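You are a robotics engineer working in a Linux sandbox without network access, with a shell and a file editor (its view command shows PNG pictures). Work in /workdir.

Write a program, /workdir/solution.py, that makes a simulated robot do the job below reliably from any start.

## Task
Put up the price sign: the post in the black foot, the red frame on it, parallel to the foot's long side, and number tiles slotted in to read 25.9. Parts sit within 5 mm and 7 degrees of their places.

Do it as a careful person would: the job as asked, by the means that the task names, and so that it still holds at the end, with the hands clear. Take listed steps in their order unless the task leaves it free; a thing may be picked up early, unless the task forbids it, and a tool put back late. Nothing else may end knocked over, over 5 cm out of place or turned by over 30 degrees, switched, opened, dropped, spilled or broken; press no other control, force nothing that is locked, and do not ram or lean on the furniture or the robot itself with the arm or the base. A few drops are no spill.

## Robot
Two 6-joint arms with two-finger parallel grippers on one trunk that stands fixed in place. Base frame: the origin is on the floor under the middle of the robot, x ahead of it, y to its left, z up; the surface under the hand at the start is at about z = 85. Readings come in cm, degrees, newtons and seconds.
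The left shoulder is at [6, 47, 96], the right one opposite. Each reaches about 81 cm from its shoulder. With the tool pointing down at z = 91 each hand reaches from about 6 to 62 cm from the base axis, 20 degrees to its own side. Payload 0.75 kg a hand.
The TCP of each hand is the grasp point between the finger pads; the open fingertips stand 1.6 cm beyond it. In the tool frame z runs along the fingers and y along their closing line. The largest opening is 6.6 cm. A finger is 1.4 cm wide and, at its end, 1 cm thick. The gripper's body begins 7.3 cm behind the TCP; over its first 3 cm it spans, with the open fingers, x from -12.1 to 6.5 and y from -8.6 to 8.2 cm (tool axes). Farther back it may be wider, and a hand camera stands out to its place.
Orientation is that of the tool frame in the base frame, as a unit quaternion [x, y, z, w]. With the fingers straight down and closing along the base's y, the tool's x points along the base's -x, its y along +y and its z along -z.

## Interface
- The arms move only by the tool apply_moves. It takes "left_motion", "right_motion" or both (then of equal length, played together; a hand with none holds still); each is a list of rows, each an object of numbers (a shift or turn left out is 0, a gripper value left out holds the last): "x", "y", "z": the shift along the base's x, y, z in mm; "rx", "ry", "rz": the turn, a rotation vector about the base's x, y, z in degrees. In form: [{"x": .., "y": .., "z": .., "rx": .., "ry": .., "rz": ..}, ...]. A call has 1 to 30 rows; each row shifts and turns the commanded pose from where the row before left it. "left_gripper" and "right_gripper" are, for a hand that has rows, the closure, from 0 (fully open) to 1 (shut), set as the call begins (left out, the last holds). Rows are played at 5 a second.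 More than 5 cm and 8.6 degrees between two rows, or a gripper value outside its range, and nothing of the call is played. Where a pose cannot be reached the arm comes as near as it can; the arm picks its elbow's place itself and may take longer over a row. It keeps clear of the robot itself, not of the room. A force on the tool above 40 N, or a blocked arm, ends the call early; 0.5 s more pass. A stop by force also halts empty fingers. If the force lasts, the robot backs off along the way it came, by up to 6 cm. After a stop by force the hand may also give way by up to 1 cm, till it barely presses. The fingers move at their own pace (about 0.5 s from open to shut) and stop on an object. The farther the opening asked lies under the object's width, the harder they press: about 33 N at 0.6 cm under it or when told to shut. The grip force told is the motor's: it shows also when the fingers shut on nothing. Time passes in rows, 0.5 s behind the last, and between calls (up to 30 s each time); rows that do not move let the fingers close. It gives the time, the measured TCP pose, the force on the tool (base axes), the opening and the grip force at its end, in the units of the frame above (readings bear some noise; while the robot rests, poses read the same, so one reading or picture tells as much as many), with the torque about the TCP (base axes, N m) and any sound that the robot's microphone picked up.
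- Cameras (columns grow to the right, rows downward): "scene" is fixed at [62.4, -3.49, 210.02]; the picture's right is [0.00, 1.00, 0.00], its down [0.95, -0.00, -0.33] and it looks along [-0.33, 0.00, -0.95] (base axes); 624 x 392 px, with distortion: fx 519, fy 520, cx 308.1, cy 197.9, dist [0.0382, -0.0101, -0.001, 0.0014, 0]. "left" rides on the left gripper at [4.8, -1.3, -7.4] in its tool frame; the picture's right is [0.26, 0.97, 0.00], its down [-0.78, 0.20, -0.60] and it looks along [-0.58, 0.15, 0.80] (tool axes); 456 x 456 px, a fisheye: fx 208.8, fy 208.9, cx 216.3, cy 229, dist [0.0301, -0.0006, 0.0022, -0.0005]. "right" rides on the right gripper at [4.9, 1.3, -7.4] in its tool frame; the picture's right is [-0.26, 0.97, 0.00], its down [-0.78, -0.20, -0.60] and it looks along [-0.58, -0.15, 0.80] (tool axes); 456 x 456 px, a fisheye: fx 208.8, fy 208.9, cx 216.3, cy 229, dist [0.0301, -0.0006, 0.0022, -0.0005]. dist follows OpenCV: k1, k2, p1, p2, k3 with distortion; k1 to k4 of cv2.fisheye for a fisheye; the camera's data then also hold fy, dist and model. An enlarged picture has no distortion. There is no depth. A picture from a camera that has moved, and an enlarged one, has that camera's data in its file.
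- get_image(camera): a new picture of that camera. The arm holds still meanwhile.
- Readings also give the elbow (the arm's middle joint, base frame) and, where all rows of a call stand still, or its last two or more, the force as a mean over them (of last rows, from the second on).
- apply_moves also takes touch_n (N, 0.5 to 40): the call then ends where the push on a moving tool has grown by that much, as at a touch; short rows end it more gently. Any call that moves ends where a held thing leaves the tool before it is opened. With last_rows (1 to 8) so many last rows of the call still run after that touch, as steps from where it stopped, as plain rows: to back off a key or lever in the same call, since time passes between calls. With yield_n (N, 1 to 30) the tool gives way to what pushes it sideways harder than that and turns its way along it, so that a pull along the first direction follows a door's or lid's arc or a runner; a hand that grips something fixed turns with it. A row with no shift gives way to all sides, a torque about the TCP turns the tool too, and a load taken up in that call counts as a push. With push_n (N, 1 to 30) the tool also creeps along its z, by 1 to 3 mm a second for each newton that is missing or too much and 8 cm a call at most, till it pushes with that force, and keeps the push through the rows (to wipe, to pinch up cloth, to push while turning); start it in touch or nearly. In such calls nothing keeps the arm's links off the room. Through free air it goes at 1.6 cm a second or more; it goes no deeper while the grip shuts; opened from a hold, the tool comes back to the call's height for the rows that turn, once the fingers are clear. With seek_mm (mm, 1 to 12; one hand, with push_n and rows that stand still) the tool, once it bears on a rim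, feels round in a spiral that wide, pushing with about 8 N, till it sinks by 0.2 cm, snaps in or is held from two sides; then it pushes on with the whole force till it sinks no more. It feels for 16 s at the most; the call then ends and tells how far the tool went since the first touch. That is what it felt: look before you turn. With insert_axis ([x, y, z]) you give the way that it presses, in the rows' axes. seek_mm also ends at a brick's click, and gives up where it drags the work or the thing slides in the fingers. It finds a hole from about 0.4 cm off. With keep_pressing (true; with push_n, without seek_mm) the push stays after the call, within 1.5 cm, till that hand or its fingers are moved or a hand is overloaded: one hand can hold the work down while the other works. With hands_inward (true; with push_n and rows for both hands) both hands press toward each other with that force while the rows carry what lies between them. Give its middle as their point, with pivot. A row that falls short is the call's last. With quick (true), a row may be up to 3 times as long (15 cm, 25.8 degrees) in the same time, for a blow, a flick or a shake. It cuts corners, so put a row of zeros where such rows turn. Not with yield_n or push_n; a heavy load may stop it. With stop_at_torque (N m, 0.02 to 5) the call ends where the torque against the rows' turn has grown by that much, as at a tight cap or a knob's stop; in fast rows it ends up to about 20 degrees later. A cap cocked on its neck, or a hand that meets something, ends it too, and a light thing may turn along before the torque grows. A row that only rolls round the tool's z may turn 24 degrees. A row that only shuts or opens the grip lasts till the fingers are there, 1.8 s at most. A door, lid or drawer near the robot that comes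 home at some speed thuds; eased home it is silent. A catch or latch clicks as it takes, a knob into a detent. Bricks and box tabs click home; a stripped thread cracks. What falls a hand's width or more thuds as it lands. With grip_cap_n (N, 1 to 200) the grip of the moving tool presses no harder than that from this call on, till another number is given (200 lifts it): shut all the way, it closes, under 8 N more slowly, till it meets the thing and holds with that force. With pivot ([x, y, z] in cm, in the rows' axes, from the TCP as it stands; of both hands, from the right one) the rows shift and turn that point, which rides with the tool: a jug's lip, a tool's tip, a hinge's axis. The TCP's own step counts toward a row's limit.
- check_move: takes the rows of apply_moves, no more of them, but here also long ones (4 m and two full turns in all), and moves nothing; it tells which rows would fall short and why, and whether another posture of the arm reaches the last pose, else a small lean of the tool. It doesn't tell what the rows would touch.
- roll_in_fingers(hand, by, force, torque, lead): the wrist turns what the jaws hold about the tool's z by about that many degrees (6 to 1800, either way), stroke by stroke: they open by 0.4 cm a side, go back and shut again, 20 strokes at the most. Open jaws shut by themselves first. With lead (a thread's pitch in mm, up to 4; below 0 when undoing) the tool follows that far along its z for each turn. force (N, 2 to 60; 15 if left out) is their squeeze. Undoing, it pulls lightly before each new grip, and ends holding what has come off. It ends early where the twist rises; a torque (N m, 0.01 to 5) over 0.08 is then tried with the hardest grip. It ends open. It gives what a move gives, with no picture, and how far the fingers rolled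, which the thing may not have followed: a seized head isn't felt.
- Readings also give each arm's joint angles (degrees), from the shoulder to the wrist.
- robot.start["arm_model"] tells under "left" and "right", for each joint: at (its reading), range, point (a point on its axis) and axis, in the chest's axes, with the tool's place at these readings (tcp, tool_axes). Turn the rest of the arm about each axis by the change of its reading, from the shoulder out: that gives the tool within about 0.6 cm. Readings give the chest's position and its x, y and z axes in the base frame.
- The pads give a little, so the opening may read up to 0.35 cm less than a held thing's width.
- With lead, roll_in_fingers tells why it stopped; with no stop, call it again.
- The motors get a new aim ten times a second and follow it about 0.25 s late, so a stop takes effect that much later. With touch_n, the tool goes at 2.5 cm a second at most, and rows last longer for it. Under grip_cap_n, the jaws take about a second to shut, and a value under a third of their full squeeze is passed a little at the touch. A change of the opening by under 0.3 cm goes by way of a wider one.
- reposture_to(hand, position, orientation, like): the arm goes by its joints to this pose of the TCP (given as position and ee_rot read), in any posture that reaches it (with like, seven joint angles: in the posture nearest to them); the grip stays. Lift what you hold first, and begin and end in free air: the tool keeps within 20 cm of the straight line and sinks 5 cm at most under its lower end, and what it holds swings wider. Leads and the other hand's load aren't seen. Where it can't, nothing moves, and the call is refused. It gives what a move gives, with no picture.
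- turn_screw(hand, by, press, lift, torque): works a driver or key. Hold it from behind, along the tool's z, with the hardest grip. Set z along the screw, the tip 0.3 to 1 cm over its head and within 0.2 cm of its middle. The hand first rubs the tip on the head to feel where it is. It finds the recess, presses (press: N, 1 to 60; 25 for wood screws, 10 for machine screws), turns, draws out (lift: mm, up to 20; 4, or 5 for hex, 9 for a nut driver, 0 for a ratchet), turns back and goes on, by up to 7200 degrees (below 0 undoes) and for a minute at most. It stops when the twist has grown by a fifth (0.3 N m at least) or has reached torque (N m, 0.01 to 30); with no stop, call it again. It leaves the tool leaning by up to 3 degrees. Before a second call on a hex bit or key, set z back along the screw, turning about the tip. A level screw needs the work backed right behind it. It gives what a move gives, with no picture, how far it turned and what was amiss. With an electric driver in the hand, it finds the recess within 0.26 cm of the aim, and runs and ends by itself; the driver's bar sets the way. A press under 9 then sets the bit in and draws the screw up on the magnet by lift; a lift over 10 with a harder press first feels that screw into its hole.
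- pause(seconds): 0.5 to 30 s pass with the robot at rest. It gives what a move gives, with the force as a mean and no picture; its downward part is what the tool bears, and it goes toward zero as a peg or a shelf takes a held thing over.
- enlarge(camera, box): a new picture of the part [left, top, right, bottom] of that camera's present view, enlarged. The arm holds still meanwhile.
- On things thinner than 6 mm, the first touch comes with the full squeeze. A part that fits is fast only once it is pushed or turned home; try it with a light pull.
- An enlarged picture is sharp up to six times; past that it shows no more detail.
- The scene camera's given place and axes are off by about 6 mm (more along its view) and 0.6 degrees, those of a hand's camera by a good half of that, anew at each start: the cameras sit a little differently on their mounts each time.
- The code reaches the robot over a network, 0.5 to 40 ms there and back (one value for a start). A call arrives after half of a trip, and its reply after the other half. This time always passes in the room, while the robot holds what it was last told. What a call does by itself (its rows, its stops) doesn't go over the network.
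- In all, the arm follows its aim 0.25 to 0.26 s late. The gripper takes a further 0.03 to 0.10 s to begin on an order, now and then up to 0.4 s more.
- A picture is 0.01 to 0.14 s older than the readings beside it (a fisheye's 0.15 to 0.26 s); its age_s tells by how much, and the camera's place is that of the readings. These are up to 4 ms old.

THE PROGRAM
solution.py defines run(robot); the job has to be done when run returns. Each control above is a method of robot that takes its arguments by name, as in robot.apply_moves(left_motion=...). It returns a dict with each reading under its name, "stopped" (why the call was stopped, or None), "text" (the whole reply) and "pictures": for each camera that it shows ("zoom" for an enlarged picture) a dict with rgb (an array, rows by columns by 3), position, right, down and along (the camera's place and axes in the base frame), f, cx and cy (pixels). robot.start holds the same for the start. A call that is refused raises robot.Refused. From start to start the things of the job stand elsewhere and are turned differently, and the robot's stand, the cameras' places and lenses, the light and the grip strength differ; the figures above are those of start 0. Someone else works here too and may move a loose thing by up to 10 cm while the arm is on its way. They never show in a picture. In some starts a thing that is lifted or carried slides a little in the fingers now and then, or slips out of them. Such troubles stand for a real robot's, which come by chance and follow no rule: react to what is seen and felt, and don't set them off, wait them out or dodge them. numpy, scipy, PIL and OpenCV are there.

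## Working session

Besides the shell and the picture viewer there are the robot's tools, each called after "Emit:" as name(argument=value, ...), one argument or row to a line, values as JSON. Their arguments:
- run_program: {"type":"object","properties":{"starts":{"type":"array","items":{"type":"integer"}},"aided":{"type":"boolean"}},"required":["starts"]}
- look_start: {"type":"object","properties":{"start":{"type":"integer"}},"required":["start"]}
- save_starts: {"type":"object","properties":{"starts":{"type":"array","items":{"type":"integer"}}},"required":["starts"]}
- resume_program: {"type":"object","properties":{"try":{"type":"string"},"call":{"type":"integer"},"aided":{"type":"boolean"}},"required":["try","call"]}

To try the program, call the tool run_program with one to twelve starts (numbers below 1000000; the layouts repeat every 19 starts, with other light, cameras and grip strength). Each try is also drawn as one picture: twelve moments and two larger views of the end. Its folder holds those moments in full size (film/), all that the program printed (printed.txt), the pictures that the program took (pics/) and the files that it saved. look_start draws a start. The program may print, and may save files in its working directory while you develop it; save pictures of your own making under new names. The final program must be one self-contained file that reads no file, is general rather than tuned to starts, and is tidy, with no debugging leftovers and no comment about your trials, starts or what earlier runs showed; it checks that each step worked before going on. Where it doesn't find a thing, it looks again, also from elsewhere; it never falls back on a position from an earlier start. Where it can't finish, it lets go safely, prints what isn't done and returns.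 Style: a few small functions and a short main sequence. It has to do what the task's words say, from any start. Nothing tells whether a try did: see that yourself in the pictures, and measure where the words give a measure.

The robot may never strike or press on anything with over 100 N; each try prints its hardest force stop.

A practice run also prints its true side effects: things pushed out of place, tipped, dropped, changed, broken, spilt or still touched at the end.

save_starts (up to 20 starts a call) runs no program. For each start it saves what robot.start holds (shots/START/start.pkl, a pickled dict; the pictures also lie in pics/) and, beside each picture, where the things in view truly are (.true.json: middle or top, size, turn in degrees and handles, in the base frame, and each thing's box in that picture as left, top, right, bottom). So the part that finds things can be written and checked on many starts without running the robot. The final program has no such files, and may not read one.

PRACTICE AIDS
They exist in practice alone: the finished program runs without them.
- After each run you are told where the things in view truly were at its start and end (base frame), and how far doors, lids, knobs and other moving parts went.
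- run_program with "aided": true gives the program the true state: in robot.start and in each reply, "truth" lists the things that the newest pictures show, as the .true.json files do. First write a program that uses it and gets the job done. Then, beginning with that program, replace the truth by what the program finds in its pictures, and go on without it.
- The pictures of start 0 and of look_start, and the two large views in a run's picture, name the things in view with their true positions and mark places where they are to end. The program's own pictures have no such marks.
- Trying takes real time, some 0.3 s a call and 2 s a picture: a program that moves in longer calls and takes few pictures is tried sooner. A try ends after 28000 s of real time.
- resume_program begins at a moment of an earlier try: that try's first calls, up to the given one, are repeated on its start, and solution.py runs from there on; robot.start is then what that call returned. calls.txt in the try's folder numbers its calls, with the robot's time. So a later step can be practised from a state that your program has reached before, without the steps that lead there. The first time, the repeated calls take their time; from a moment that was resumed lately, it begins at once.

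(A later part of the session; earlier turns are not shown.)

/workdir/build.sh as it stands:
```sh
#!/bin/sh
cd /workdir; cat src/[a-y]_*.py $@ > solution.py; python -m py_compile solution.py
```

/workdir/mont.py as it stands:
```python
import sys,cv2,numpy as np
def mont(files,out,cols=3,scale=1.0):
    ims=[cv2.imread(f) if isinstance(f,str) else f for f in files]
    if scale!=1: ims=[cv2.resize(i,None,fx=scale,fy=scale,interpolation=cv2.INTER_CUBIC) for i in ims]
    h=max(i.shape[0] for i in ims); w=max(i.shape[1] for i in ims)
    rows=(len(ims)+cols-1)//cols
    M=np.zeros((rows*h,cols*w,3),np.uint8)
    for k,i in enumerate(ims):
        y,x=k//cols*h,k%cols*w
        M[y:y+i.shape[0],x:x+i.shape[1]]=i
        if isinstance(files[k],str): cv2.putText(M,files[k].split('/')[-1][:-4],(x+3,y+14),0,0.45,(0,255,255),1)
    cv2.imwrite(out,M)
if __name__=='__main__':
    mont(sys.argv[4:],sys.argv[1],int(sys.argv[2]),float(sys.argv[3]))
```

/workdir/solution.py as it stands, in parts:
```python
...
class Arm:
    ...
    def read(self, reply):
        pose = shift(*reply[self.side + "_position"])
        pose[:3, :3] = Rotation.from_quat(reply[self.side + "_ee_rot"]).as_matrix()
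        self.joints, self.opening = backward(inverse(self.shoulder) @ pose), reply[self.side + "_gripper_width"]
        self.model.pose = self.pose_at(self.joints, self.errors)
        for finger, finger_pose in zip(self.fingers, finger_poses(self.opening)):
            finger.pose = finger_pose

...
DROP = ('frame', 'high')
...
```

Emit:
run_program(
  starts=[323,338,340,341],
  aided=true,
)

```text
start 323: the program ran to its end; ended at 776 s after 362 calls; force stops 0; side effects: none; picture: runs/052_start323/film.png
truly, at the start (base frame, cm): sign foot middle [33.4, 2.4, 86.9], turned 90.0 degrees; sign post middle [31.7, -12.1, 91.1], turned -72.0 degrees; price frame middle [36.3, 19.0, 88.8], turned 3.0 degrees; number two tile middle [34.5, -30.1, 88.9], turned -72.0 degrees; number five tile middle [36.0, -16.6, 88.9], turned -72.0 degrees; number nine tile middle [39.8, -28.4, 88.9], turned -72.0 degrees; number eight tile middle [30.7, -18.3, 88.9], turned -72.0 degrees; number one tile middle [32.6, -24.2, 88.9], turned -72.0 degrees; number four tile middle [37.9, -22.5, 88.9], turned -72.0 degrees; tile holder middle [34.7, -21.5, 86.2], turned -72.0 degrees; power switch middle [52.7, 20.5, 90.0], turned to 10.0 degrees (shut -10.0, open 10.0); clear key middle [57.5, 18.0, 89.9], slid to -0.0 (shut 0.0, open 0.3); print key middle [57.5, 23.0, 89.9], slid to -0.0 (shut 0.0, open 0.3); left bench drawer middle [42.2, -21.2, 69.1], slid to 0.0 (shut 0.0, open 38.0); right-foot cream plush mule middle [67.0, -17.6, 88.8], turned -87.0 degrees
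truly, at the end (base frame, cm): sign foot middle [33.4, 2.4, 86.9], turned 90.0 degrees; sign post middle [33.4, 2.4, 91.7], turned -90.0 degrees; price frame middle [33.4, 2.4, 98.6], turned -90.0 degrees; number two tile middle [33.4, 5.6, 101.1], turned -91.0 degrees; number five tile middle [33.4, 1.3, 101.1], turned -90.0 degrees; number nine tile middle [33.3, -3.9, 101.1], turned -90.0 degrees; number one tile middle [32.4, -24.3, 88.9], turned -73.0 degrees; number four tile middle [37.8, -22.6, 88.9], turned -72.0 degrees; number eight tile middle [30.6, -18.3, 88.9], turned -73.0 degrees; tile holder middle [34.5, -21.5, 86.2], turned -73.0 degrees
truly, parts that move: power switch turns from -10 (shut) to 10 (open) degrees: 10 at the start, 10 to 10 on the way, 10 at the end; clear key slides from 0 (shut) to 3 (open) mm: -0 at the start, -0 to -0 on the way, -0 at the end; print key slides from 0 (shut) to 3 (open) mm: -0 at the start, -0 to -0 on the way, -0 at the end; left bench drawer slides from 0 (shut) to 380 (open) mm: 0 at the start, 0 to 0 on the way, 0 at the end; printer lid turns from 0 (shut) to 105 (open) degrees: -0 at the start, -0 to -0 on the way, -0 at the end
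Setback: dropped on purpose
Setback: the left arm stopped: stopped in row 7 (left hand): the held thing left the tool; the commanded pose is now the measured one

start 338: the program ran to its end; ended at 815 s after 377 calls; force stops 0; side effects: none; picture: runs/052_start338/film.png
truly, at the start (base frame, cm): sign foot middle [43.4, 0.4, 86.9], turned 164.0 degrees; sign post middle [41.4, -12.3, 91.1], turned -82.0 degrees; price frame middle [46.0, 18.8, 88.8], turned -122.0 degrees; number two tile middle [41.1, -30.5, 88.9], turned -82.0 degrees; number five tile middle [44.9, -17.5, 88.9], turned -82.0 degrees; number nine tile middle [46.7, -29.7, 88.9], turned -82.0 degrees; power switch middle [62.7, 25.5, 90.0], turned to 10.0 degrees (shut -10.0, open 10.0); number eight tile middle [39.4, -18.3, 88.9], turned -82.0 degrees; clear key middle [67.5, 23.0, 89.9], slid to -0.0 (shut 0.0, open 0.3); right bench drawer middle [52.2, -63.9, 69.1], slid to 0.0 (shut 0.0, open 38.0); print key middle [67.5, 28.0, 89.9], slid to -0.0 (shut 0.0, open 0.3)
truly, at the end (base frame, cm): sign foot middle [43.7, -3.3, 86.9], turned -169.0 degrees; sign post middle [43.7, -3.3, 91.7], turned -169.0 degrees; price frame middle [43.7, -3.3, 98.6], turned -169.0 degrees; number two tile middle [46.9, -2.7, 101.1], turned -169.0 degrees; number five tile middle [42.6, -3.6, 101.1], turned -169.0 degrees; number nine tile middle [37.6, -4.5, 101.1], turned -170.0 degrees; number one tile middle [40.2, -24.4, 88.9], turned -82.0 degrees; number eight tile middle [39.3, -18.3, 88.9], turned -82.0 degrees; number four tile middle [45.7, -23.6, 88.9], turned -82.0 degrees; tile holder middle [42.7, -22.0, 86.2], turned -82.0 degrees
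truly, parts that move: power switch turns from -10 (shut) to 10 (open) degrees: 10 at the start, 10 to 10 on the way, 10 at the end; clear key slides from 0 (shut) to 3 (open) mm: -0 at the start, -0 to -0 on the way, -0 at the end; right bench drawer slides from 0 (shut) to 380 (open) mm: 0 at the start, 0 to 0 on the way, 0 at the end; print key slides from 0 (shut) to 3 (open) mm: -0 at the start, -0 to -0 on the way, -0 at the end; left bench drawer slides from 0 (shut) to 380 (open) mm: 0 at the start, 0 to 0 on the way, 0 at the end; printer lid turns from 0 (shut) to 105 (open) degrees: -0 at the start, -0 to -0 on the way, -0 at the end
Setback: the right arm stopped: stopped in row 8 (right hand): the held thing left the tool; the commanded pose is now the measured one

start 340: the program ran to its end; ended at 817 s after 377 calls; force stops 0; side effects: none; picture: runs/052_start340/film.png
truly, at the start (base frame, cm): sign foot middle [37.8, 0.6, 86.9], turned -6.0 degrees; sign post middle [44.9, -12.6, 91.1], turned -103.0 degrees; price frame middle [37.1, 14.8, 88.8], turned -177.0 degrees; number two tile middle [38.2, -29.5, 88.9], turned -103.0 degrees; number five tile middle [46.4, -18.7, 88.9], turned -103.0 degrees; number nine tile middle [43.6, -30.8, 88.9], turned -103.0 degrees; power switch middle [52.7, 25.5, 90.0], turned to 10.0 degrees (shut -10.0, open 10.0); clear key middle [57.5, 23.0, 89.9], slid to -0.0 (shut 0.0, open 0.3); print key middle [57.5, 28.0, 89.9], slid to -0.0 (shut 0.0, open 0.3); number eight tile middle [40.9, -17.4, 88.9], turned -103.0 degrees; right-foot black cat slipper middle [67.0, -68.5, 89.4], turned -88.0 degrees; price station middle [66.5, 16.5, 95.7], turned -90.0 degrees; left-foot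 black cat slipper middle [67.0, -80.3, 89.4], turned -91.0 degrees; number one tile middle [39.5, -23.5, 88.9], turned -103.0 degrees; delivery tray middle [67.5, -86.5, 88.5], turned -90.0 degrees; right-foot pink corduroy mule middle [67.0, -92.3, 89.1], turned -89.0 degrees
truly, at the end (base frame, cm): sign foot middle [35.1, -2.3, 86.9], turned 7.0 degrees; sign post middle [35.1, -2.3, 91.7], turned -83.0 degrees; price frame middle [35.1, -2.3, 98.6], turned 7.0 degrees; number two tile middle [31.8, -2.7, 101.1], turned 7.0 degrees; number five tile middle [36.2, -2.2, 101.1], turned 7.0 degrees; number nine tile middle [41.3, -1.6, 101.1], turned 7.0 degrees; number one tile middle [39.4, -23.5, 88.9], turned -103.0 degrees; number four tile middle [44.8, -24.8, 88.9], turned -103.0 degrees; tile holder middle [42.5, -22.2, 86.2], turned -103.0 degrees
truly, parts that move: power switch turns from -10 (shut) to 10 (open) degrees: 10 at the start, 10 to 10 on the way, 10 at the end; clear key slides from 0 (shut) to 3 (open) mm: -0 at the start, -0 to -0 on the way, -0 at the end; print key slides from 0 (shut) to 3 (open) mm: -0 at the start, -0 to -0 on the way, -0 at the end; left bench drawer slides from 0 (shut) to 380 (open) mm: 0 at the start, 0 to 0 on the way, 0 at the end; printer lid turns from 0 (shut) to 105 (open) degrees: -0 at the start, -0 to -0 on the way, -0 at the end
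Setback: dropped on purpose

start 341: the program ran to its end; ended at 949 s after 432 calls; force stops 0; side effects: none; picture: runs/052_start341/film.png
truly, at the start (base frame, cm): sign foot middle [37.0, 1.0, 86.9], turned -178.0 degrees; sign post middle [37.4, -13.1, 91.1], turned -83.0 degrees; price frame middle [38.7, 25.2, 88.8], turned -162.0 degrees; number two tile middle [37.0, -31.3, 88.9], turned -83.0 degrees; number five tile middle [40.9, -18.2, 88.9], turned -83.0 degrees; number nine tile middle [42.6, -30.5, 88.9], turned -83.0 degrees; number eight tile middle [35.4, -19.0, 88.9], turned -83.0 degrees; power switch middle [52.7, 25.5, 90.0], turned to 10.0 degrees (shut -10.0, open 10.0); number one tile middle [36.2, -25.1, 88.9], turned -83.0 degrees; number four tile middle [41.7, -24.4, 88.9], turned -83.0 degrees; tile holder middle [38.7, -22.8, 86.2], turned -83.0 degrees; clear key middle [57.5, 23.0, 89.9], slid to -0.0 (shut 0.0, open 0.3); print key middle [57.5, 28.0, 89.9], slid to -0.0 (shut 0.0, open 0.3); price station middle [66.5, 16.5, 95.7], turned -90.0 degrees; left bench drawer middle [42.2, -16.2, 69.1], slid to 0.0 (shut 0.0, open 38.0); printer lid middle [74.9, 25.5, 93.9], turned to -0.0 degrees (shut 0.0, open 105.0)
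truly, at the end (base frame, cm): sign foot middle [34.4, -1.9, 86.9], turned -177.0 degrees; sign post middle [34.4, -1.9, 91.7], turned 3.0 degrees; price frame middle [34.4, -1.9, 98.6], turned -177.0 degrees; number two tile middle [37.6, -1.7, 101.1], turned -177.0 degrees; number five tile middle [33.3, -2.0, 101.1], turned -177.0 degrees; number nine tile middle [28.1, -2.2, 101.1], turned -177.0 degrees; number one tile middle [36.1, -25.1, 88.9], turned -82.0 degrees; number four tile middle [41.6, -24.4, 88.9], turned -82.0 degrees; number eight tile middle [35.3, -19.0, 88.9], turned -83.0 degrees; tile holder middle [38.6, -22.8, 86.2], turned -83.0 degrees
truly, parts that move: power switch turns from -10 (shut) to 10 (open) degrees: 10 at the start, 10 to 10 on the way, 10 at the end; clear key slides from 0 (shut) to 3 (open) mm: -0 at the start, -0 to -0 on the way, -0 at the end; print key slides from 0 (shut) to 3 (open) mm: -0 at the start, -0 to -0 on the way, -0 at the end; left bench drawer slides from 0 (shut) to 380 (open) mm: 0 at the start, 0 to 0 on the way, 0 at the end; printer lid turns from 0 (shut) to 105 (open) degrees: -0 at the start, -0 to -0 on the way, -0 at the end; right bench drawer slides from 0 (shut) to 380 (open) mm: 0 at the start, 0 to 0 on the way, 0 at the end
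Setback: the foot is not where it was
Setback: dropped on purpose
```

```bash
cd /workdir; for s in 323 338; do echo == $s; grep -v "find foot\|find holder\|  press" runs/052_start$s/log.txt | sed -n '/GRASP frame/,/GRASP tile/p' | cut -c1-175; done; echo; grep -l "left the tool" runs/*/log.txt | while read f; do echo $f $(grep -B6 "TEXT.*left the tool" $f | grep "GRASP\|DROP" | tail -1 | cut -c1-70) '|' $(grep "TEXT.*left the tool" $f | cut -c1-45); done
```

```text
== 323
[88 194s] GRASP frame left x -1.1 heading 0 tilt 30  strain 0.00
[95 211s] s015 look left frame [ 0.11 -0.02 -0.02 -0.73  0.29 -0.66] 98/100
[99 219s] s016 look left frame [ 0.03 -0.06 -0.03 -0.93  0.24 -0.73] 66/82
[101 227s]   held 1.09 [-0.04  0.00 -0.02  0.00  0.23  0.00]
[103 236s] DROP frame
[104 237s] TEXT None ['heard: thud']
[106 240s] TROUBLE dropped on purpose
[118 266s]   see left aside 1 tilt 40 dist 16 strain 0.50
[120 266s] TROUBLE the foot is not where it was
[120 266s] s019 look left foot [0.00 0.00 0.00 0.00 0.00 0.00] 21
[120 266s]   seated frame False share 0.36 height 0.00 true-est [ 4.51  0.77 -8.70] yaw 6 tilts 0 0
[125 275s] s020 find frame scene [32.91  6.03 90.58] x [0.99 0.11 0.00] z [0.00 0.00 1.00] 97 [32.6, 6.9, 90.0] 6.0 0
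[125 275s] PLAN 180 [] 0s
[125 275s] GRASP frame left x -1.1 heading 0 tilt 30  strain 0.00
[130 289s] s021 look left frame [ 0.05  0.04  0.05 -0.04  0.10  0.02] 67/4
[134 297s] s022 look left frame [ 0.02  0.05  0.07 -0.03  0.03  0.01] 77/72
[137 306s]   held 1.08 [-0.01  0.00 -0.04  0.00 -0.07  0.00]
[139 312s] TEXT stopped in row 7 (left hand): the held thing left the tool; the commanded pose is now the measured one ['stopped in row 7 (left hand): the held thing left the 
[139 312s] TROUBLE the left arm stopped: stopped in row 7 (left hand): the held thing left the tool; the commanded pose is now the measured one
[151 334s]   see left aside 10 tilt 40 dist 16 strain 0.48
[153 335s] TROUBLE the foot is not where it was
[153 335s] s025 look left foot [0.00 0.00 0.00 0.00 0.00 0.00] 23
[153 335s]   seated frame False share 0.38 height 0.00 true-est [ 5.73  3.76 -8.70] yaw 13 tilts 0 0
[156 343s] s026 find frame scene [29.93  7.37 90.58] x [0.97 0.22 0.00] z [0.00 0.00 1.00] 91 [29.6, 8.1, 90.0] 13.0 0
[156 343s] PLAN 180 [] 0s
[156 343s] GRASP frame left x -1.1 heading 0 tilt 35  strain 0.05
[161 353s] s027 look left frame [ 0.38 -0.24  0.35  0.16  1.25 -1.09] 75/88
[165 360s] s028 look left frame [ 0.16 -0.52 -0.08  0.82  0.62 -1.23] 75/71
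[167 369s]   held 1.08 [-0.02  0.00 -0.06  0.00  0.27  0.00]
[172 391s]   see right aside 20 tilt 50 dist 21 strain 0.88
[179 394s] s029 load frame off [-0.04 -0.80  2.56 -2.96  2.95  4.53] grip [ 0.37  0.02  0.41  0.31  1.49 -0.36] 97/18/86/10 92/76/90/74 true-est [ 0.04 -0.01 -0.10] yaw 2 tilt
[189 407s] s030 load frame off [-0.07 -0.13  0.90 -3.31  0.35  0.83] grip [ 0.38  0.03  0.42  0.27  1.55 -0.39] 96/19/97/14 97/85/100/75 true-est [ 0.05 -0.09 -0.05] yaw 1 til
[203 434s] s031 look right foot [ 0.41  0.14 -0.09  0.22 -0.36 -0.37] 95/94
[203 434s]   seated frame True share 0.99 height 0.00 true-est [-0.13  0.15 -0.10] yaw 1 tilts 0 0
[204 441s] GRASP tile right x 0.6 heading 180 tilt 50  strain 0.02
== 338
[126 284s] GRASP frame right x 3.7 heading 180 tilt 55  strain 0.82
[131 290s] s021 look right frame [ 0.12 -0.11 -0.19 -0.40 -0.77 -0.03] 96/78
[135 297s] s022 look right frame [-0.01 -0.05 -0.03  0.03  0.12  0.23] 86/100
[137 303s]   held 1.09 [-0.07  0.00 -0.03  0.00 -0.13  0.00]
[139 310s] TEXT stopped in row 8 (right hand): the held thing left the tool; the commanded pose is now the measured one ['stopped in row 8 (right hand): the held thing left th
[139 310s] TROUBLE the right arm stopped: stopped in row 8 (right hand): the held thing left the tool; the commanded pose is now the measured one
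[154 339s]   see right aside 0 tilt 51 dist 16 strain 0.32
[156 340s] TROUBLE the foot is not where it was
[156 340s] s025 look right foot [0.00 0.00 0.00 0.00 0.00 0.00] 36
[156 340s]   seated frame False share 0.45 height 0.00 true-est [ -3.29 -11.69 -12.10] yaw 35 tilts 84 0
[161 351s] s026 find frame scene [45.79  6.42 86.96] x [-0.70 -0.71 -0.01] z [ 0.71 -0.70  0.12] 99 [44.7, 8.8, 86.6] -134.0 84
[161 351s] PLAN 0 [] 0s
[161 351s] GRASP frame left x 3.3 heading 87 tilt 90 lies strain 0.17
[166 363s] s027 look left frame [ 0.03 -0.02 -0.01  0.04  0.01  0.02] 97/100
[170 369s] s028 look left frame [-0.02 -0.00  0.02  0.05  0.01  0.02] 97/100
[176 381s]   held 2.99 [-0.03  0.00  0.16  0.00 -0.16  0.00]
[181 403s]   see right aside 0 tilt 50 dist 21 strain 0.27
[188 406s] s029 load frame off [-0.36 -0.16  3.27 -3.86  1.15 -0.01] grip [-0.05 -0.06  0.25 -2.35 -0.17  0.29] 98/73/40/0 70/94/93/100 true-est [-0.01 -0.04 -0.21] yaw 0 tilt
[196 415s] s030 load frame off [-0.04  0.00  1.15  0.69 -0.47 -0.32] grip [-0.05 -0.05  0.25 -2.17 -0.17  0.31] 99/73/96/35 73/98/76/100 true-est [ 0.07  0.04 -0.10] yaw 0 til
[210 448s] s031 look right foot [ 0.18 -0.23  0.02 -0.40  0.05  0.13] 82/84
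[210 448s]   seated frame True share 0.76 height 0.00 true-est [-0.04 -0.11 -0.10] yaw 1 tilts 0 0
[211 457s] GRASP tile right x 0.6 heading 180 tilt 50  strain 0.00

runs/027_start13/log.txt [110 220s] GRASP frame left x 8.2 heading 0 tilt 0 strain 0.12 | [124 253s] TEXT stopped in row 8 (left hand):
runs/027_start27/log.txt [109 255s] GRASP frame left x 3.7 heading 0 tilt 30 strain 0.94 | [128 303s] TEXT stopped in row 8 (left hand):
runs/031_start100/log.txt | [244 472s] TEXT stopped in row 11 (right hand
runs/031_start101/log.txt [109 201s] GRASP frame left x -7.1 heading -180 tilt 0 strain 0.00 | [124 233s] TEXT stopped in row 1 (left hand):
runs/035_start13/log.txt [186 422s] DROP tile | [189 426s] TEXT stopped in row 3 (right hand)
runs/035_start7/log.txt [183 420s] GRASP foot right x 0.0 heading -90 tilt 20 strain 0.00 | [195 465s] TEXT stopped in row 25 (right hand
runs/038_start118/log.txt [114 234s] GRASP frame left x -1.1 heading 0 tilt 50 strain 0.00 | [127 265s] TEXT stopped in row 17 (left hand)
runs/038_start126/log.txt | [118 276s] TEXT stopped in row 8 (right hand)
runs/045_start166/log.txt [90 226s] GRASP post right x 0.0 heading 180 tilt 40 strain 0.02 | [104 259s] TEXT stopped in row 17 (right hand
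runs/049_start312/log.txt [150 327s] GRASP frame left x 3.7 heading 0 tilt 30 strain 0.96 | [166 374s] TEXT stopped in row 11 (left hand)
runs/052_start323/log.txt [125 275s] GRASP frame left x -1.1 heading 0 tilt 30 strain 0.00 | [139 312s] TEXT stopped in row 7 (left hand):
runs/052_start338/log.txt [126 284s] GRASP frame right x 3.7 heading 180 tilt 55 strain 0.82 | [139 310s] TEXT stopped in row 8 (right hand)
```

```bash
cd /workdir && rm -rf old/src15 && cp -r src old/src15 && ./build.sh && cp solution.py old/solution_053.py && wc -l solution.py && awk 'length>120' solution.py; grep -c "open(\|truth\|pickle\|DROP" solution.py; python - <<'E'
import ast,re
s=open('/workdir/solution.py').read(); t=ast.parse(s)
names=[n.name for n in ast.walk(t) if isinstance(n,(ast.FunctionDef,ast.ClassDef))]
for n in t.body:
    if isinstance(n,ast.Assign):
        names+=[x.id for x in ast.walk(n.targets[0]) if isinstance(x,ast.Name)]
print([n for n in names if len(re.findall(r'\b'+n+r'\b',s))<2])
E
```

```text
1544 solution.py
0
[]
```

Emit:
run_program(
  starts=[400,401,402,403,404,405,406,407,408,409],
)

```text
start 400: the program ran to its end; ended at 624 s after 313 calls; force stops 0; side effects: none; picture: runs/053_start400/film.png
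truly, at the start (base frame, cm): sign foot middle [39.3, -0.8, 86.9], turned 47.0 degrees; sign post middle [31.0, -16.5, 91.1], turned -85.0 degrees; price frame middle [39.1, 18.7, 88.8], turned -80.0 degrees; number two tile middle [29.6, -34.7, 88.9], turned -85.0 degrees; number five tile middle [34.2, -21.9, 88.9], turned -85.0 degrees; number nine tile middle [35.2, -34.2, 88.9], turned -85.0 degrees; number eight tile middle [28.6, -22.3, 88.9], turned -85.0 degrees; number four tile middle [34.7, -28.0, 88.9], turned -85.0 degrees; number one tile middle [29.1, -28.5, 88.9], turned -85.0 degrees; tile holder middle [31.8, -26.3, 86.2], turned -85.0 degrees; power switch middle [52.7, 20.5, 90.0], turned to 10.0 degrees (shut -10.0, open 10.0); clear key middle [57.5, 18.0, 89.9], slid to -0.0 (shut 0.0, open 0.3); print key middle [57.5, 23.0, 89.9], slid to -0.0 (shut 0.0, open 0.3); right-foot cream plush mule middle [67.0, -17.6, 88.8], turned -87.0 degrees; left bench drawer middle [42.2, -21.2, 69.1], slid to 0.0 (shut 0.0, open 38.0); left-foot cream plush mule middle [67.0, -30.0, 88.7], turned -93.0 degrees
truly, at the end (base frame, cm): sign foot middle [39.5, -0.7, 86.9], turned 72.0 degrees; sign post middle [39.6, -0.7, 91.7], turned -108.0 degrees; price frame middle [39.5, -0.8, 98.6], turned -109.0 degrees; number two tile middle [40.6, 2.3, 101.1], turned -109.0 degrees; number five tile middle [39.1, -1.8, 101.1], turned -109.0 degrees; number nine tile middle [37.5, -6.7, 101.1], turned -109.0 degrees; number one tile middle [29.1, -28.5, 88.9], turned -85.0 degrees; number four tile middle [34.7, -28.1, 88.9], turned -85.0 degrees; number eight tile middle [28.6, -22.3, 88.9], turned -85.0 degrees; tile holder middle [31.7, -26.3, 86.2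], turned -85.0 degrees
truly, parts that move: power switch turns from -10 (shut) to 10 (open) degrees: 10 at the start, 10 to 10 on the way, 10 at the end; clear key slides from 0 (shut) to 3 (open) mm: -0 at the start, -0 to -0 on the way, -0 at the end; print key slides from 0 (shut) to 3 (open) mm: -0 at the start, -0 to -0 on the way, -0 at the end; left bench drawer slides from 0 (shut) to 380 (open) mm: 0 at the start, 0 to 0 on the way, 0 at the end; printer lid turns from 0 (shut) to 105 (open) degrees: -0 at the start, -0 to -0 on the way, -0 at the end

start 401: the program ran to its end; ended at 637 s after 330 calls; force stops 0; side effects: none; picture: runs/053_start401/film.png
truly, at the start (base frame, cm): sign foot middle [38.8, 0.5, 86.9], turned 86.0 degrees; sign post middle [36.9, -15.0, 91.1], turned -82.0 degrees; price frame middle [39.4, 22.1, 88.8], turned -47.0 degrees; number two tile middle [36.7, -33.2, 88.9], turned -82.0 degrees; number five tile middle [40.5, -20.1, 88.9], turned -82.0 degrees; number nine tile middle [42.2, -32.4, 88.9], turned -82.0 degrees; number eight tile middle [34.9, -20.9, 88.9], turned -82.0 degrees; number one tile middle [35.8, -27.1, 88.9], turned -82.0 degrees; number four tile middle [41.4, -26.3, 88.9], turned -82.0 degrees; tile holder middle [38.3, -24.7, 86.2], turned -82.0 degrees; power switch middle [52.7, 25.5, 90.0], turned to 10.0 degrees (shut -10.0, open 10.0); clear key middle [57.5, 23.0, 89.9], slid to -0.0 (shut 0.0, open 0.3); print key middle [57.5, 28.0, 89.9], slid to -0.0 (shut 0.0, open 0.3); price station middle [66.5, 16.5, 95.7], turned -90.0 degrees; left bench drawer middle [42.2, -16.2, 69.1], slid to 0.0 (shut 0.0, open 38.0); right-foot cream plush mule middle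 [67.0, -12.6, 88.8], turned -87.0 degrees
truly, at the end (base frame, cm): sign foot middle [38.8, 0.5, 86.9], turned 86.0 degrees; sign post middle [38.8, 0.5, 91.7], turned -94.0 degrees; price frame middle [38.7, 0.5, 98.6], turned -94.0 degrees; number two tile middle [38.9, 3.7, 101.1], turned -94.0 degrees; number five tile middle [38.6, -0.6, 101.1], turned -94.0 degrees; number nine tile middle [38.3, -5.7, 101.1], turned -94.0 degrees; number one tile middle [35.8, -27.1, 88.9], turned -82.0 degrees; number four tile middle [41.3, -26.3, 88.9], turned -82.0 degrees; number eight tile middle [34.9, -20.9, 88.9], turned -82.0 degrees; tile holder middle [38.3, -24.7, 86.2], turned -82.0 degrees
truly, parts that move: power switch turns from -10 (shut) to 10 (open) degrees: 10 at the start, 10 to 10 on the way, 10 at the end; clear key slides from 0 (shut) to 3 (open) mm: -0 at the start, -0 to -0 on the way, -0 at the end; print key slides from 0 (shut) to 3 (open) mm: -0 at the start, -0 to -0 on the way, -0 at the end; left bench drawer slides from 0 (shut) to 380 (open) mm: 0 at the start, 0 to 0 on the way, 0 at the end; printer lid turns from 0 (shut) to 105 (open) degrees: -0 at the start, -0 to -0 on the way, -0 at the end
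Setback: the foot is not where it was

start 402: the program ran to its end; ended at 596 s after 301 calls; force stops 0; side effects: none; picture: runs/053_start402/film.png
truly, at the start (base frame, cm): sign foot middle [35.0, -7.7, 86.9], turned -164.0 degrees; sign post middle [43.8, -26.6, 91.1], turned -101.0 degrees; price frame middle [39.9, 7.6, 88.8], turned 28.0 degrees; number two tile middle [37.5, -43.7, 88.9], turned -101.0 degrees; number five tile middle [45.4, -32.7, 88.9], turned -101.0 degrees; number nine tile middle [43.0, -44.8, 88.9], turned -101.0 degrees; number eight tile middle [39.9, -31.6, 88.9], turned -101.0 degrees; number one tile middle [38.7, -37.6, 88.9], turned -101.0 degrees; number four tile middle [44.2, -38.8, 88.9], turned -101.0 degrees; tile holder middle [41.9, -36.2, 86.2], turned -101.0 degrees; power switch middle [52.7, 10.5, 90.0], turned to 10.0 degrees (shut -10.0, open 10.0); clear key middle [57.5, 8.0, 89.9], slid to -0.0 (shut 0.0, open 0.3); print key middle [57.5, 13.0, 89.9], slid to -0.0 (shut 0.0, open 0.3); right-foot cream plush mule middle [67.0, -27.6, 88.8], turned -87.0 degrees; left-foot cream plush mule middle [67.0, -40.0, 88.7], turned -93.0 degrees; left bench drawer middle [42.2, -31.2, 69.1], slid to 0.0 (shut 0.0, open 38.0)
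truly, at the end (base frame, cm): sign foot middle [35.0, -7.7, 86.9], turned -164.0 degrees; sign post middle [35.0, -7.6, 91.7], turned 16.0 degrees; price frame middle [35.0, -7.7, 98.6], turned 15.0 degrees; number two tile middle [31.8, -8.6, 101.1], turned 15.0 degrees; number five tile middle [36.1, -7.4, 101.1], turned 15.0 degrees; number nine tile middle [41.0, -6.1, 101.1], turned 15.0 degrees; number one tile middle [38.6, -37.6, 88.9], turned -101.0 degrees; number four tile middle [44.1, -38.7, 88.9], turned -101.0 degrees; number eight tile middle [39.8, -31.5, 88.9], turned -101.0 degrees; tile holder middle [41.7, -36.2, 86.2], turned -101.0 degrees
truly, parts that move: power switch turns from -10 (shut) to 10 (open) degrees: 10 at the start, 10 to 10 on the way, 10 at the end; clear key slides from 0 (shut) to 3 (open) mm: -0 at the start, -0 to -0 on the way, -0 at the end; print key slides from 0 (shut) to 3 (open) mm: -0 at the start, -0 to -0 on the way, -0 at the end; left bench drawer slides from 0 (shut) to 380 (open) mm: 0 at the start, 0 to 0 on the way, 0 at the end; printer lid turns from 0 (shut) to 105 (open) degrees: -0 at the start, -0 to -0 on the way, -0 at the end

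start 403: the program ran to its end; ended at 721 s after 325 calls; force stops 0; side effects: none; picture: runs/053_start403/film.png
truly, at the start (base frame, cm): sign foot middle [36.1, 0.0, 86.9], turned -17.0 degrees; sign post middle [30.7, -15.5, 91.1], turned -63.0 degrees; price frame middle [36.2, 19.2, 88.8], turned 19.0 degrees; number two tile middle [36.2, -32.9, 88.9], turned -63.0 degrees; number five tile middle [35.7, -19.3, 88.9], turned -63.0 degrees; number nine tile middle [41.3, -30.4, 88.9], turned -63.0 degrees; number eight tile middle [30.7, -21.8, 88.9], turned -63.0 degrees; number one tile middle [33.5, -27.3, 88.9], turned -63.0 degrees; number four tile middle [38.5, -24.8, 88.9], turned -63.0 degrees; tile holder middle [35.1, -24.3, 86.2], turned -63.0 degrees; power switch middle [52.7, 20.5, 90.0], turned to 10.0 degrees (shut -10.0, open 10.0); clear key middle [57.5, 18.0, 89.9], slid to -0.0 (shut 0.0, open 0.3); print key middle [57.5, 23.0, 89.9], slid to -0.0 (shut 0.0, open 0.3); price station middle [66.5, 11.5, 95.7], turned -90.0 degrees
truly, at the end (base frame, cm): sign foot middle [39.4, -6.0, 86.9], turned -18.0 degrees; sign post middle [39.4, -6.0, 91.7], turned -108.0 degrees; price frame middle [39.4, -6.0, 98.6], turned 162.0 degrees; number two tile middle [42.5, -7.0, 101.1], turned 162.0 degrees; number five tile middle [38.4, -5.6, 101.1], turned 162.0 degrees; number nine tile middle [33.5, -4.0, 101.1], turned 162.0 degrees; number one tile middle [33.4, -27.3, 88.9], turned -63.0 degrees; number eight tile middle [30.7, -21.8, 88.9], turned -64.0 degrees; number four tile middle [38.4, -24.8, 88.9], turned -63.0 degrees; tile holder middle [35.0, -24.3, 86.2], turned -63.0 degrees
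truly, parts that move: power switch turns from -10 (shut) to 10 (open) degrees: 10 at the start, 10 to 10 on the way, 10 at the end; clear key slides from 0 (shut) to 3 (open) mm: -0 at the start, -0 to -0 on the way, -0 at the end; print key slides from 0 (shut) to 3 (open) mm: -0 at the start, -0 to -0 on the way, -0 at the end; left bench drawer slides from 0 (shut) to 380 (open) mm: 0 at the start, 0 to 0 on the way, 0 at the end; printer lid turns from 0 (shut) to 105 (open) degrees: -0 at the start, -0 to -0 on the way, -0 at the end
Setback: the foot is not where it was

start 404: the program ran to its end; ended at 592 s after 293 calls; force stops 0; side effects: none; picture: runs/053_start404/film.png
truly, at the start (base frame, cm): sign foot middle [31.7, -2.5, 86.9], turned 173.0 degrees; sign post middle [38.5, -19.3, 91.1], turned -86.0 degrees; price frame middle [43.1, 3.1, 88.8], turned -91.0 degrees; number two tile middle [37.1, -37.5, 88.9], turned -86.0 degrees; number five tile middle [41.7, -24.7, 88.9], turned -86.0 degrees; number nine tile middle [42.6, -37.0, 88.9], turned -86.0 degrees; number eight tile middle [36.1, -25.1, 88.9], turned -86.0 degrees; number one tile middle [36.6, -31.3, 88.9], turned -86.0 degrees; number four tile middle [42.2, -30.9, 88.9], turned -86.0 degrees; tile holder middle [39.2, -29.1, 86.2], turned -86.0 degrees; power switch middle [52.7, 15.5, 90.0], turned to 10.0 degrees (shut -10.0, open 10.0); clear key middle [57.5, 13.0, 89.9], slid to -0.0 (shut 0.0, open 0.3); print key middle [57.5, 18.0, 89.9], slid to -0.0 (shut 0.0, open 0.3); right-foot cream plush mule middle [67.0, -22.6, 88.8], turned -87.0 degrees; left bench drawer middle [42.2, -26.2, 69.1], slid to 0.0 (shut 0.0, open 38.0); price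 station middle [66.5, 6.5, 95.7], turned -90.0 degrees
truly, at the end (base frame, cm): sign foot middle [31.7, -2.5, 86.9], turned 173.0 degrees; sign post middle [31.7, -2.5, 91.7], turned -98.0 degrees; price frame middle [31.6, -2.4, 98.6], turned 173.0 degrees; number two tile middle [34.9, -2.9, 101.1], turned 173.0 degrees; number five tile middle [30.6, -2.3, 101.1], turned 173.0 degrees; number nine tile middle [25.5, -1.7, 101.1], turned 172.0 degrees; number one tile middle [36.4, -31.3, 88.9], turned -85.0 degrees; number eight tile middle [35.9, -25.1, 88.9], turned -86.0 degrees; number four tile middle [42.0, -30.8, 88.9], turned -85.0 degrees; tile holder middle [39.1, -29.1, 86.2], turned -85.0 degrees
truly, parts that move: power switch turns from -10 (shut) to 10 (open) degrees: 10 at the start, 10 to 10 on the way, 10 at the end; clear key slides from 0 (shut) to 3 (open) mm: -0 at the start, -0 to -0 on the way, -0 at the end; print key slides from 0 (shut) to 3 (open) mm: -0 at the start, -0 to -0 on the way, -0 at the end; left bench drawer slides from 0 (shut) to 380 (open) mm: 0 at the start, 0 to 0 on the way, 0 at the end; printer lid turns from 0 (shut) to 105 (open) degrees: -0 at the start, -0 to -0 on the way, -0 at the end; right bench drawer slides from 0 (shut) to 380 (open) mm: 0 at the start, 0 to 0 on the way, 0 at the end

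start 405: the program ran to its end; ended at 726 s after 355 calls; force stops 0; side effects: none; picture: runs/053_start405/film.png
truly, at the start (base frame, cm): sign foot middle [38.5, 7.8, 86.9], turned 69.0 degrees; sign post middle [33.9, -8.9, 91.1], turned -57.0 degrees; price frame middle [36.8, 26.4, 88.8], turned 149.0 degrees; number two tile middle [41.4, -25.4, 88.9], turned -57.0 degrees; number five tile middle [39.3, -12.0, 88.9], turned -57.0 degrees; number nine tile middle [46.1, -22.4, 88.9], turned -57.0 degrees; number eight tile middle [34.6, -15.1, 88.9], turned -57.0 degrees; number one tile middle [38.0, -20.3, 88.9], turned -57.0 degrees; number four tile middle [42.7, -17.2, 88.9], turned -57.0 degrees; tile holder middle [39.2, -17.1, 86.2], turned -57.0 degrees; power switch middle [52.7, 30.5, 90.0], turned to 10.0 degrees (shut -10.0, open 10.0); clear key middle [57.5, 28.0, 89.9], slid to -0.0 (shut 0.0, open 0.3); print key middle [57.5, 33.0, 89.9], slid to -0.0 (shut 0.0, open 0.3); left bench drawer middle [42.2, -11.2, 69.1], slid to 0.0 (shut 0.0, open 38.0); right-foot cream plush mule middle [67.0, -7.6, 88.8], turned -87.0 degrees; price station middle [66.5, 21.5, 95.7], turned -90.0 degrees
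truly, at the end (base frame, cm): sign foot middle [29.7, 4.4, 86.9], turned 68.0 degrees; sign post middle [29.7, 4.4, 91.7], turned -112.0 degrees; price frame middle [29.7, 4.4, 98.6], turned -112.0 degrees; number two tile middle [30.9, 7.4, 101.1], turned -112.0 degrees; number five tile middle [29.2, 3.4, 101.1], turned -112.0 degrees; number nine tile middle [27.3, -1.4, 101.1], turned -112.0 degrees; number one tile middle [37.9, -20.4, 88.9], turned -57.0 degrees; number eight tile middle [34.5, -15.2, 88.9], turned -57.0 degrees
truly, parts that move: power switch turns from -10 (shut) to 10 (open) degrees: 10 at the start, 10 to 10 on the way, 10 at the end; clear key slides from 0 (shut) to 3 (open) mm: -0 at the start, -0 to -0 on the way, -0 at the end; print key slides from 0 (shut) to 3 (open) mm: -0 at the start, -0 to -0 on the way, -0 at the end; left bench drawer slides from 0 (shut) to 380 (open) mm: 0 at the start, 0 to 0 on the way, 0 at the end; printer lid turns from 0 (shut) to 105 (open) degrees: -0 at the start, -0 to -0 on the way, -0 at the end; right bench drawer slides from 0 (shut) to 380 (open) mm: 0 at the start, 0 to 0 on the way, 0 at the end
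Setback: the left arm stopped: stopped in row 1 (left hand): the held thing left the tool; the commanded pose is now the measured one

start 406: the program ran to its end; ended at 660 s after 323 calls; force stops 0; side effects: none; picture: runs/053_start406/film.png
truly, at the start (base frame, cm): sign foot middle [31.6, 3.8, 86.9], turned -27.0 degrees; sign post middle [39.9, -17.6, 91.1], turned -97.0 degrees; price frame middle [44.6, -1.8, 88.8], turned -102.0 degrees; number two tile middle [34.9, -35.1, 88.9], turned -97.0 degrees; number five tile middle [42.0, -23.5, 88.9], turned -97.0 degrees; number nine tile middle [40.5, -35.8, 88.9], turned -97.0 degrees; number eight tile middle [36.4, -22.8, 88.9], turned -97.0 degrees; number one tile middle [35.7, -29.0, 88.9], turned -97.0 degrees; number four tile middle [41.2, -29.6, 88.9], turned -97.0 degrees; tile holder middle [38.7, -27.3, 86.2], turned -97.0 degrees; power switch middle [52.7, 15.5, 90.0], turned to 10.0 degrees (shut -10.0, open 10.0); clear key middle [57.5, 13.0, 89.9], slid to -0.0 (shut 0.0, open 0.3); print key middle [57.5, 18.0, 89.9], slid to -0.0 (shut 0.0, open 0.3); right-foot cream plush mule middle [67.0, -22.6, 88.8], turned -87.0 degrees; left bench drawer middle [42.2, -26.2, 69.1], slid to 0.0 (shut 0.0, open 38.0)
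truly, at the end (base frame, cm): sign foot middle [31.7, 0.0, 86.9], turned -1.0 degrees; sign post middle [31.6, 0.0, 91.7], turned -91.0 degrees; price frame middle [31.6, 0.1, 98.6], turned 179.0 degrees; number two tile middle [34.9, -0.1, 101.1], turned 179.0 degrees; number five tile middle [30.5, 0.1, 101.1], turned 179.0 degrees; number nine tile middle [25.4, 0.2, 101.1], turned 178.0 degrees; number one tile middle [35.7, -29.0, 88.9], turned -97.0 degrees; number four tile middle [41.2, -29.6, 88.9], turned -97.0 degrees; number eight tile middle [36.4, -22.8, 88.9], turned -97.0 degrees; tile holder middle [38.7, -27.3, 86.2], turned -97.0 degrees
truly, parts that move: power switch turns from -10 (shut) to 10 (open) degrees: 10 at the start, 10 to 10 on the way, 10 at the end; clear key slides from 0 (shut) to 3 (open) mm: -0 at the start, -0 to -0 on the way, -0 at the end; print key slides from 0 (shut) to 3 (open) mm: -0 at the start, -0 to -0 on the way, -0 at the end; left bench drawer slides from 0 (shut) to 380 (open) mm: 0 at the start, 0 to 0 on the way, 0 at the end; printer lid turns from 0 (shut) to 105 (open) degrees: -0 at the start, -0 to -0 on the way, -0 at the end

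start 407: the program ran to its end; ended at 719 s after 341 calls; force stops 0; side effects: none; picture: runs/053_start407/film.png
truly, at the start (base frame, cm): sign foot middle [45.5, 5.8, 86.9], turned 84.0 degrees; sign post middle [40.4, -9.2, 91.1], turned -87.0 degrees; price frame middle [49.4, 21.8, 88.8], turned 168.0 degrees; number two tile middle [38.4, -27.3, 88.9], turned -87.0 degrees; number five tile middle [43.4, -14.6, 88.9], turned -87.0 degrees; number nine tile middle [44.0, -27.0, 88.9], turned -87.0 degrees; number eight tile middle [37.8, -14.9, 88.9], turned -87.0 degrees; number one tile middle [38.1, -21.1, 88.9], turned -87.0 degrees; tile holder middle [40.8, -18.9, 86.2], turned -87.0 degrees; number four tile middle [43.7, -20.8, 88.9], turned -87.0 degrees; left bench drawer middle [52.2, -11.2, 69.1], slid to 0.0 (shut 0.0, open 38.0); power switch middle [62.7, 30.5, 90.0], turned to 10.0 degrees (shut -10.0, open 10.0)
truly, at the end (base frame, cm): sign foot middle [40.6, 7.1, 86.9], turned 75.0 degrees; sign post middle [40.6, 7.1, 91.7], turned -105.0 degrees; price frame middle [40.6, 7.1, 98.6], turned -105.0 degrees; number two tile middle [41.4, 10.2, 101.1], turned -105.0 degrees; number five tile middle [40.2, 6.0, 101.1], turned -105.0 degrees; number nine tile middle [38.9, 1.1, 101.1], turned -105.0 degrees; number one tile middle [38.1, -21.1, 88.9], turned -87.0 degrees; number four tile middle [43.7, -20.8, 88.9], turned -87.0 degrees
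truly, parts that move: left bench drawer slides from 0 (shut) to 380 (open) mm: 0 at the start, 0 to 0 on the way, 0 at the end; power switch turns from -10 (shut) to 10 (open) degrees: 10 at the start, 10 to 10 on the way, 10 at the end; clear key slides from 0 (shut) to 3 (open) mm: -0 at the start, -0 to -0 on the way, -0 at the end; print key slides from 0 (shut) to 3 (open) mm: -0 at the start, -0 to -0 on the way, -0 at the end; printer lid turns from 0 (shut) to 105 (open) degrees: -0 at the start, -0 to -0 on the way, -0 at the end; right bench drawer slides from 0 (shut) to 380 (open) mm: 0 at the start, 0 to 0 on the way, 0 at the end
Setback: no hand can bring the tile to its place
Setback: no hand can bring the tile to its place

start 408: the program ran to its end; ended at 601 s after 307 calls; force stops 0; side effects: none; picture: runs/053_start408/film.png
truly, at the start (base frame, cm): sign foot middle [31.6, 8.2, 86.9], turned -79.0 degrees; sign post middle [35.0, -10.7, 91.1], turned -68.0 degrees; price frame middle [44.5, 3.3, 88.8], turned -102.0 degrees; number two tile middle [39.3, -28.4, 88.9], turned -68.0 degrees; number five tile middle [39.7, -14.8, 88.9], turned -68.0 degrees; number nine tile middle [44.4, -26.3, 88.9], turned -68.0 degrees; number eight tile middle [34.6, -16.9, 88.9], turned -68.0 degrees; number one tile middle [36.9, -22.7, 88.9], turned -68.0 degrees; number four tile middle [42.1, -20.5, 88.9], turned -68.0 degrees; tile holder middle [38.7, -19.8, 86.2], turned -68.0 degrees; power switch middle [52.7, 30.5, 90.0], turned to 10.0 degrees (shut -10.0, open 10.0); clear key middle [57.5, 28.0, 89.9], slid to -0.0 (shut 0.0, open 0.3); print key middle [57.5, 33.0, 89.9], slid to -0.0 (shut 0.0, open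 0.3); left bench drawer middle [42.2, -11.2, 69.1], slid to 0.0 (shut 0.0, open 38.0); right-foot cream plush mule middle [67.0, -7.6, 88.8], turned -87.0 degrees
truly, at the end (base frame, cm): sign foot middle [30.8, 5.8, 86.9], turned -93.0 degrees; sign post middle [30.8, 5.8, 91.7], turned -94.0 degrees; price frame middle [30.8, 5.7, 98.6], turned -94.0 degrees; number two tile middle [30.9, 9.0, 101.1], turned -94.0 degrees; number five tile middle [30.7, 4.6, 101.1], turned -94.0 degrees; number nine tile middle [30.4, -0.5, 101.1], turned -93.0 degrees; number one tile middle [36.8, -22.7, 88.9], turned -68.0 degrees; power switch middle [52.7, 30.5, 90.0], turned to 10.0 degrees (shut -10.0, open 10.0); number eight tile middle [34.5, -17.0, 88.9], turned -68.0 degrees
truly, parts that move: power switch turns from -10 (shut) to 10 (open) degrees: 10 at the start, 10 to 10 on the way, 10 at the end; clear key slides from 0 (shut) to 3 (open) mm: -0 at the start, -0 to -0 on the way, -0 at the end; print key slides from 0 (shut) to 3 (open) mm: -0 at the start, -0 to -0 on the way, -0 at the end; left bench drawer slides from 0 (shut) to 380 (open) mm: 0 at the start, 0 to 0 on the way, 0 at the end; printer lid turns from 0 (shut) to 105 (open) degrees: -0 at the start, -0 to -0 on the way, -0 at the end; right bench drawer slides from 0 (shut) to 380 (open) mm: 0 at the start, 0 to 0 on the way, 0 at the end

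start 409: the program ran to its end; ended at 643 s after 310 calls; force stops 0; side effects: none; picture: runs/053_start409/film.png
truly, at the start (base frame, cm): sign foot middle [37.7, 1.8, 86.9], turned 145.0 degrees; sign post middle [33.2, -13.4, 91.1], turned -85.0 degrees; price frame middle [37.5, 21.2, 88.8], turned 4.0 degrees; number two tile middle [32.0, -31.5, 88.9], turned -85.0 degrees; number five tile middle [36.4, -18.7, 88.9], turned -85.0 degrees; number nine tile middle [37.5, -31.0, 88.9], turned -85.0 degrees; number eight tile middle [30.9, -19.2, 88.9], turned -85.0 degrees; number one tile middle [31.4, -25.4, 88.9], turned -85.0 degrees; number four tile middle [37.0, -24.9, 88.9], turned -85.0 degrees; tile holder middle [34.0, -23.1, 86.2], turned -85.0 degrees; power switch middle [52.7, 25.5, 90.0], turned to 10.0 degrees (shut -10.0, open 10.0); clear key middle [57.5, 23.0, 89.9], slid to -0.0 (shut 0.0, open 0.3); print key middle [57.5, 28.0, 89.9], slid to -0.0 (shut 0.0, open 0.3); price station middle [66.5, 16.5, 95.7], turned -90.0 degrees; left bench drawer middle [42.2, -16.2, 69.1], slid to 0.0 (shut 0.0, open 38.0); right-foot cream plush mule middle [67.0, -12.6, 88.8], turned -87.0 degrees
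truly, at the end (base frame, cm): sign foot middle [37.7, 1.9, 86.9], turned 79.0 degrees; sign post middle [37.7, 1.9, 91.7], turned -101.0 degrees; price frame middle [37.6, 1.9, 98.6], turned -101.0 degrees; number two tile middle [38.2, 5.1, 101.1], turned -101.0 degrees; number five tile middle [37.4, 0.8, 101.1], turned -101.0 degrees; number nine tile middle [36.4, -4.2, 101.1], turned -101.0 degrees; number one tile middle [31.1, -25.4, 88.9], turned -85.0 degrees; number four tile middle [36.7, -24.9, 88.9], turned -85.0 degrees; number eight tile middle [30.6, -19.2, 88.9], turned -86.0 degrees; tile holder middle [33.7, -23.1, 86.2], turned -85.0 degrees
truly, parts that move: power switch turns from -10 (shut) to 10 (open) degrees: 10 at the start, 10 to 10 on the way, 10 at the end; clear key slides from 0 (shut) to 3 (open) mm: -0 at the start, -0 to -0 on the way, -0 at the end; print key slides from 0 (shut) to 3 (open) mm: -0 at the start, -0 to -0 on the way, -0 at the end; left bench drawer slides from 0 (shut) to 380 (open) mm: 0 at the start, 0 to 0 on the way, 0 at the end; printer lid turns from 0 (shut) to 105 (open) degrees: -0 at the start, -0 to -0 on the way, -0 at the end; right bench drawer slides from 0 (shut) to 380 (open) mm: 0 at the start, 0 to 0 on the way, 0 at the end
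```

```bash
cd /workdir && ls runs | tail -12 && cmp solution.py old/solution_053.py && echo same && python mont.py tmp/ends.jpg 5 0.6 $(for s in 400 401 402 403 404 405 406 407 408 409; do ls runs/053_start$s/pics/*zoom.png | tail -1; done) && ls runs/053_start405
```

```text
052_start340
052_start341
053_start400
053_start401
053_start402
053_start403
053_start404
053_start405
053_start406
053_start407
053_start408
053_start409
same
calls.txt
film
film.png
pics
printed.txt
solution.py
```

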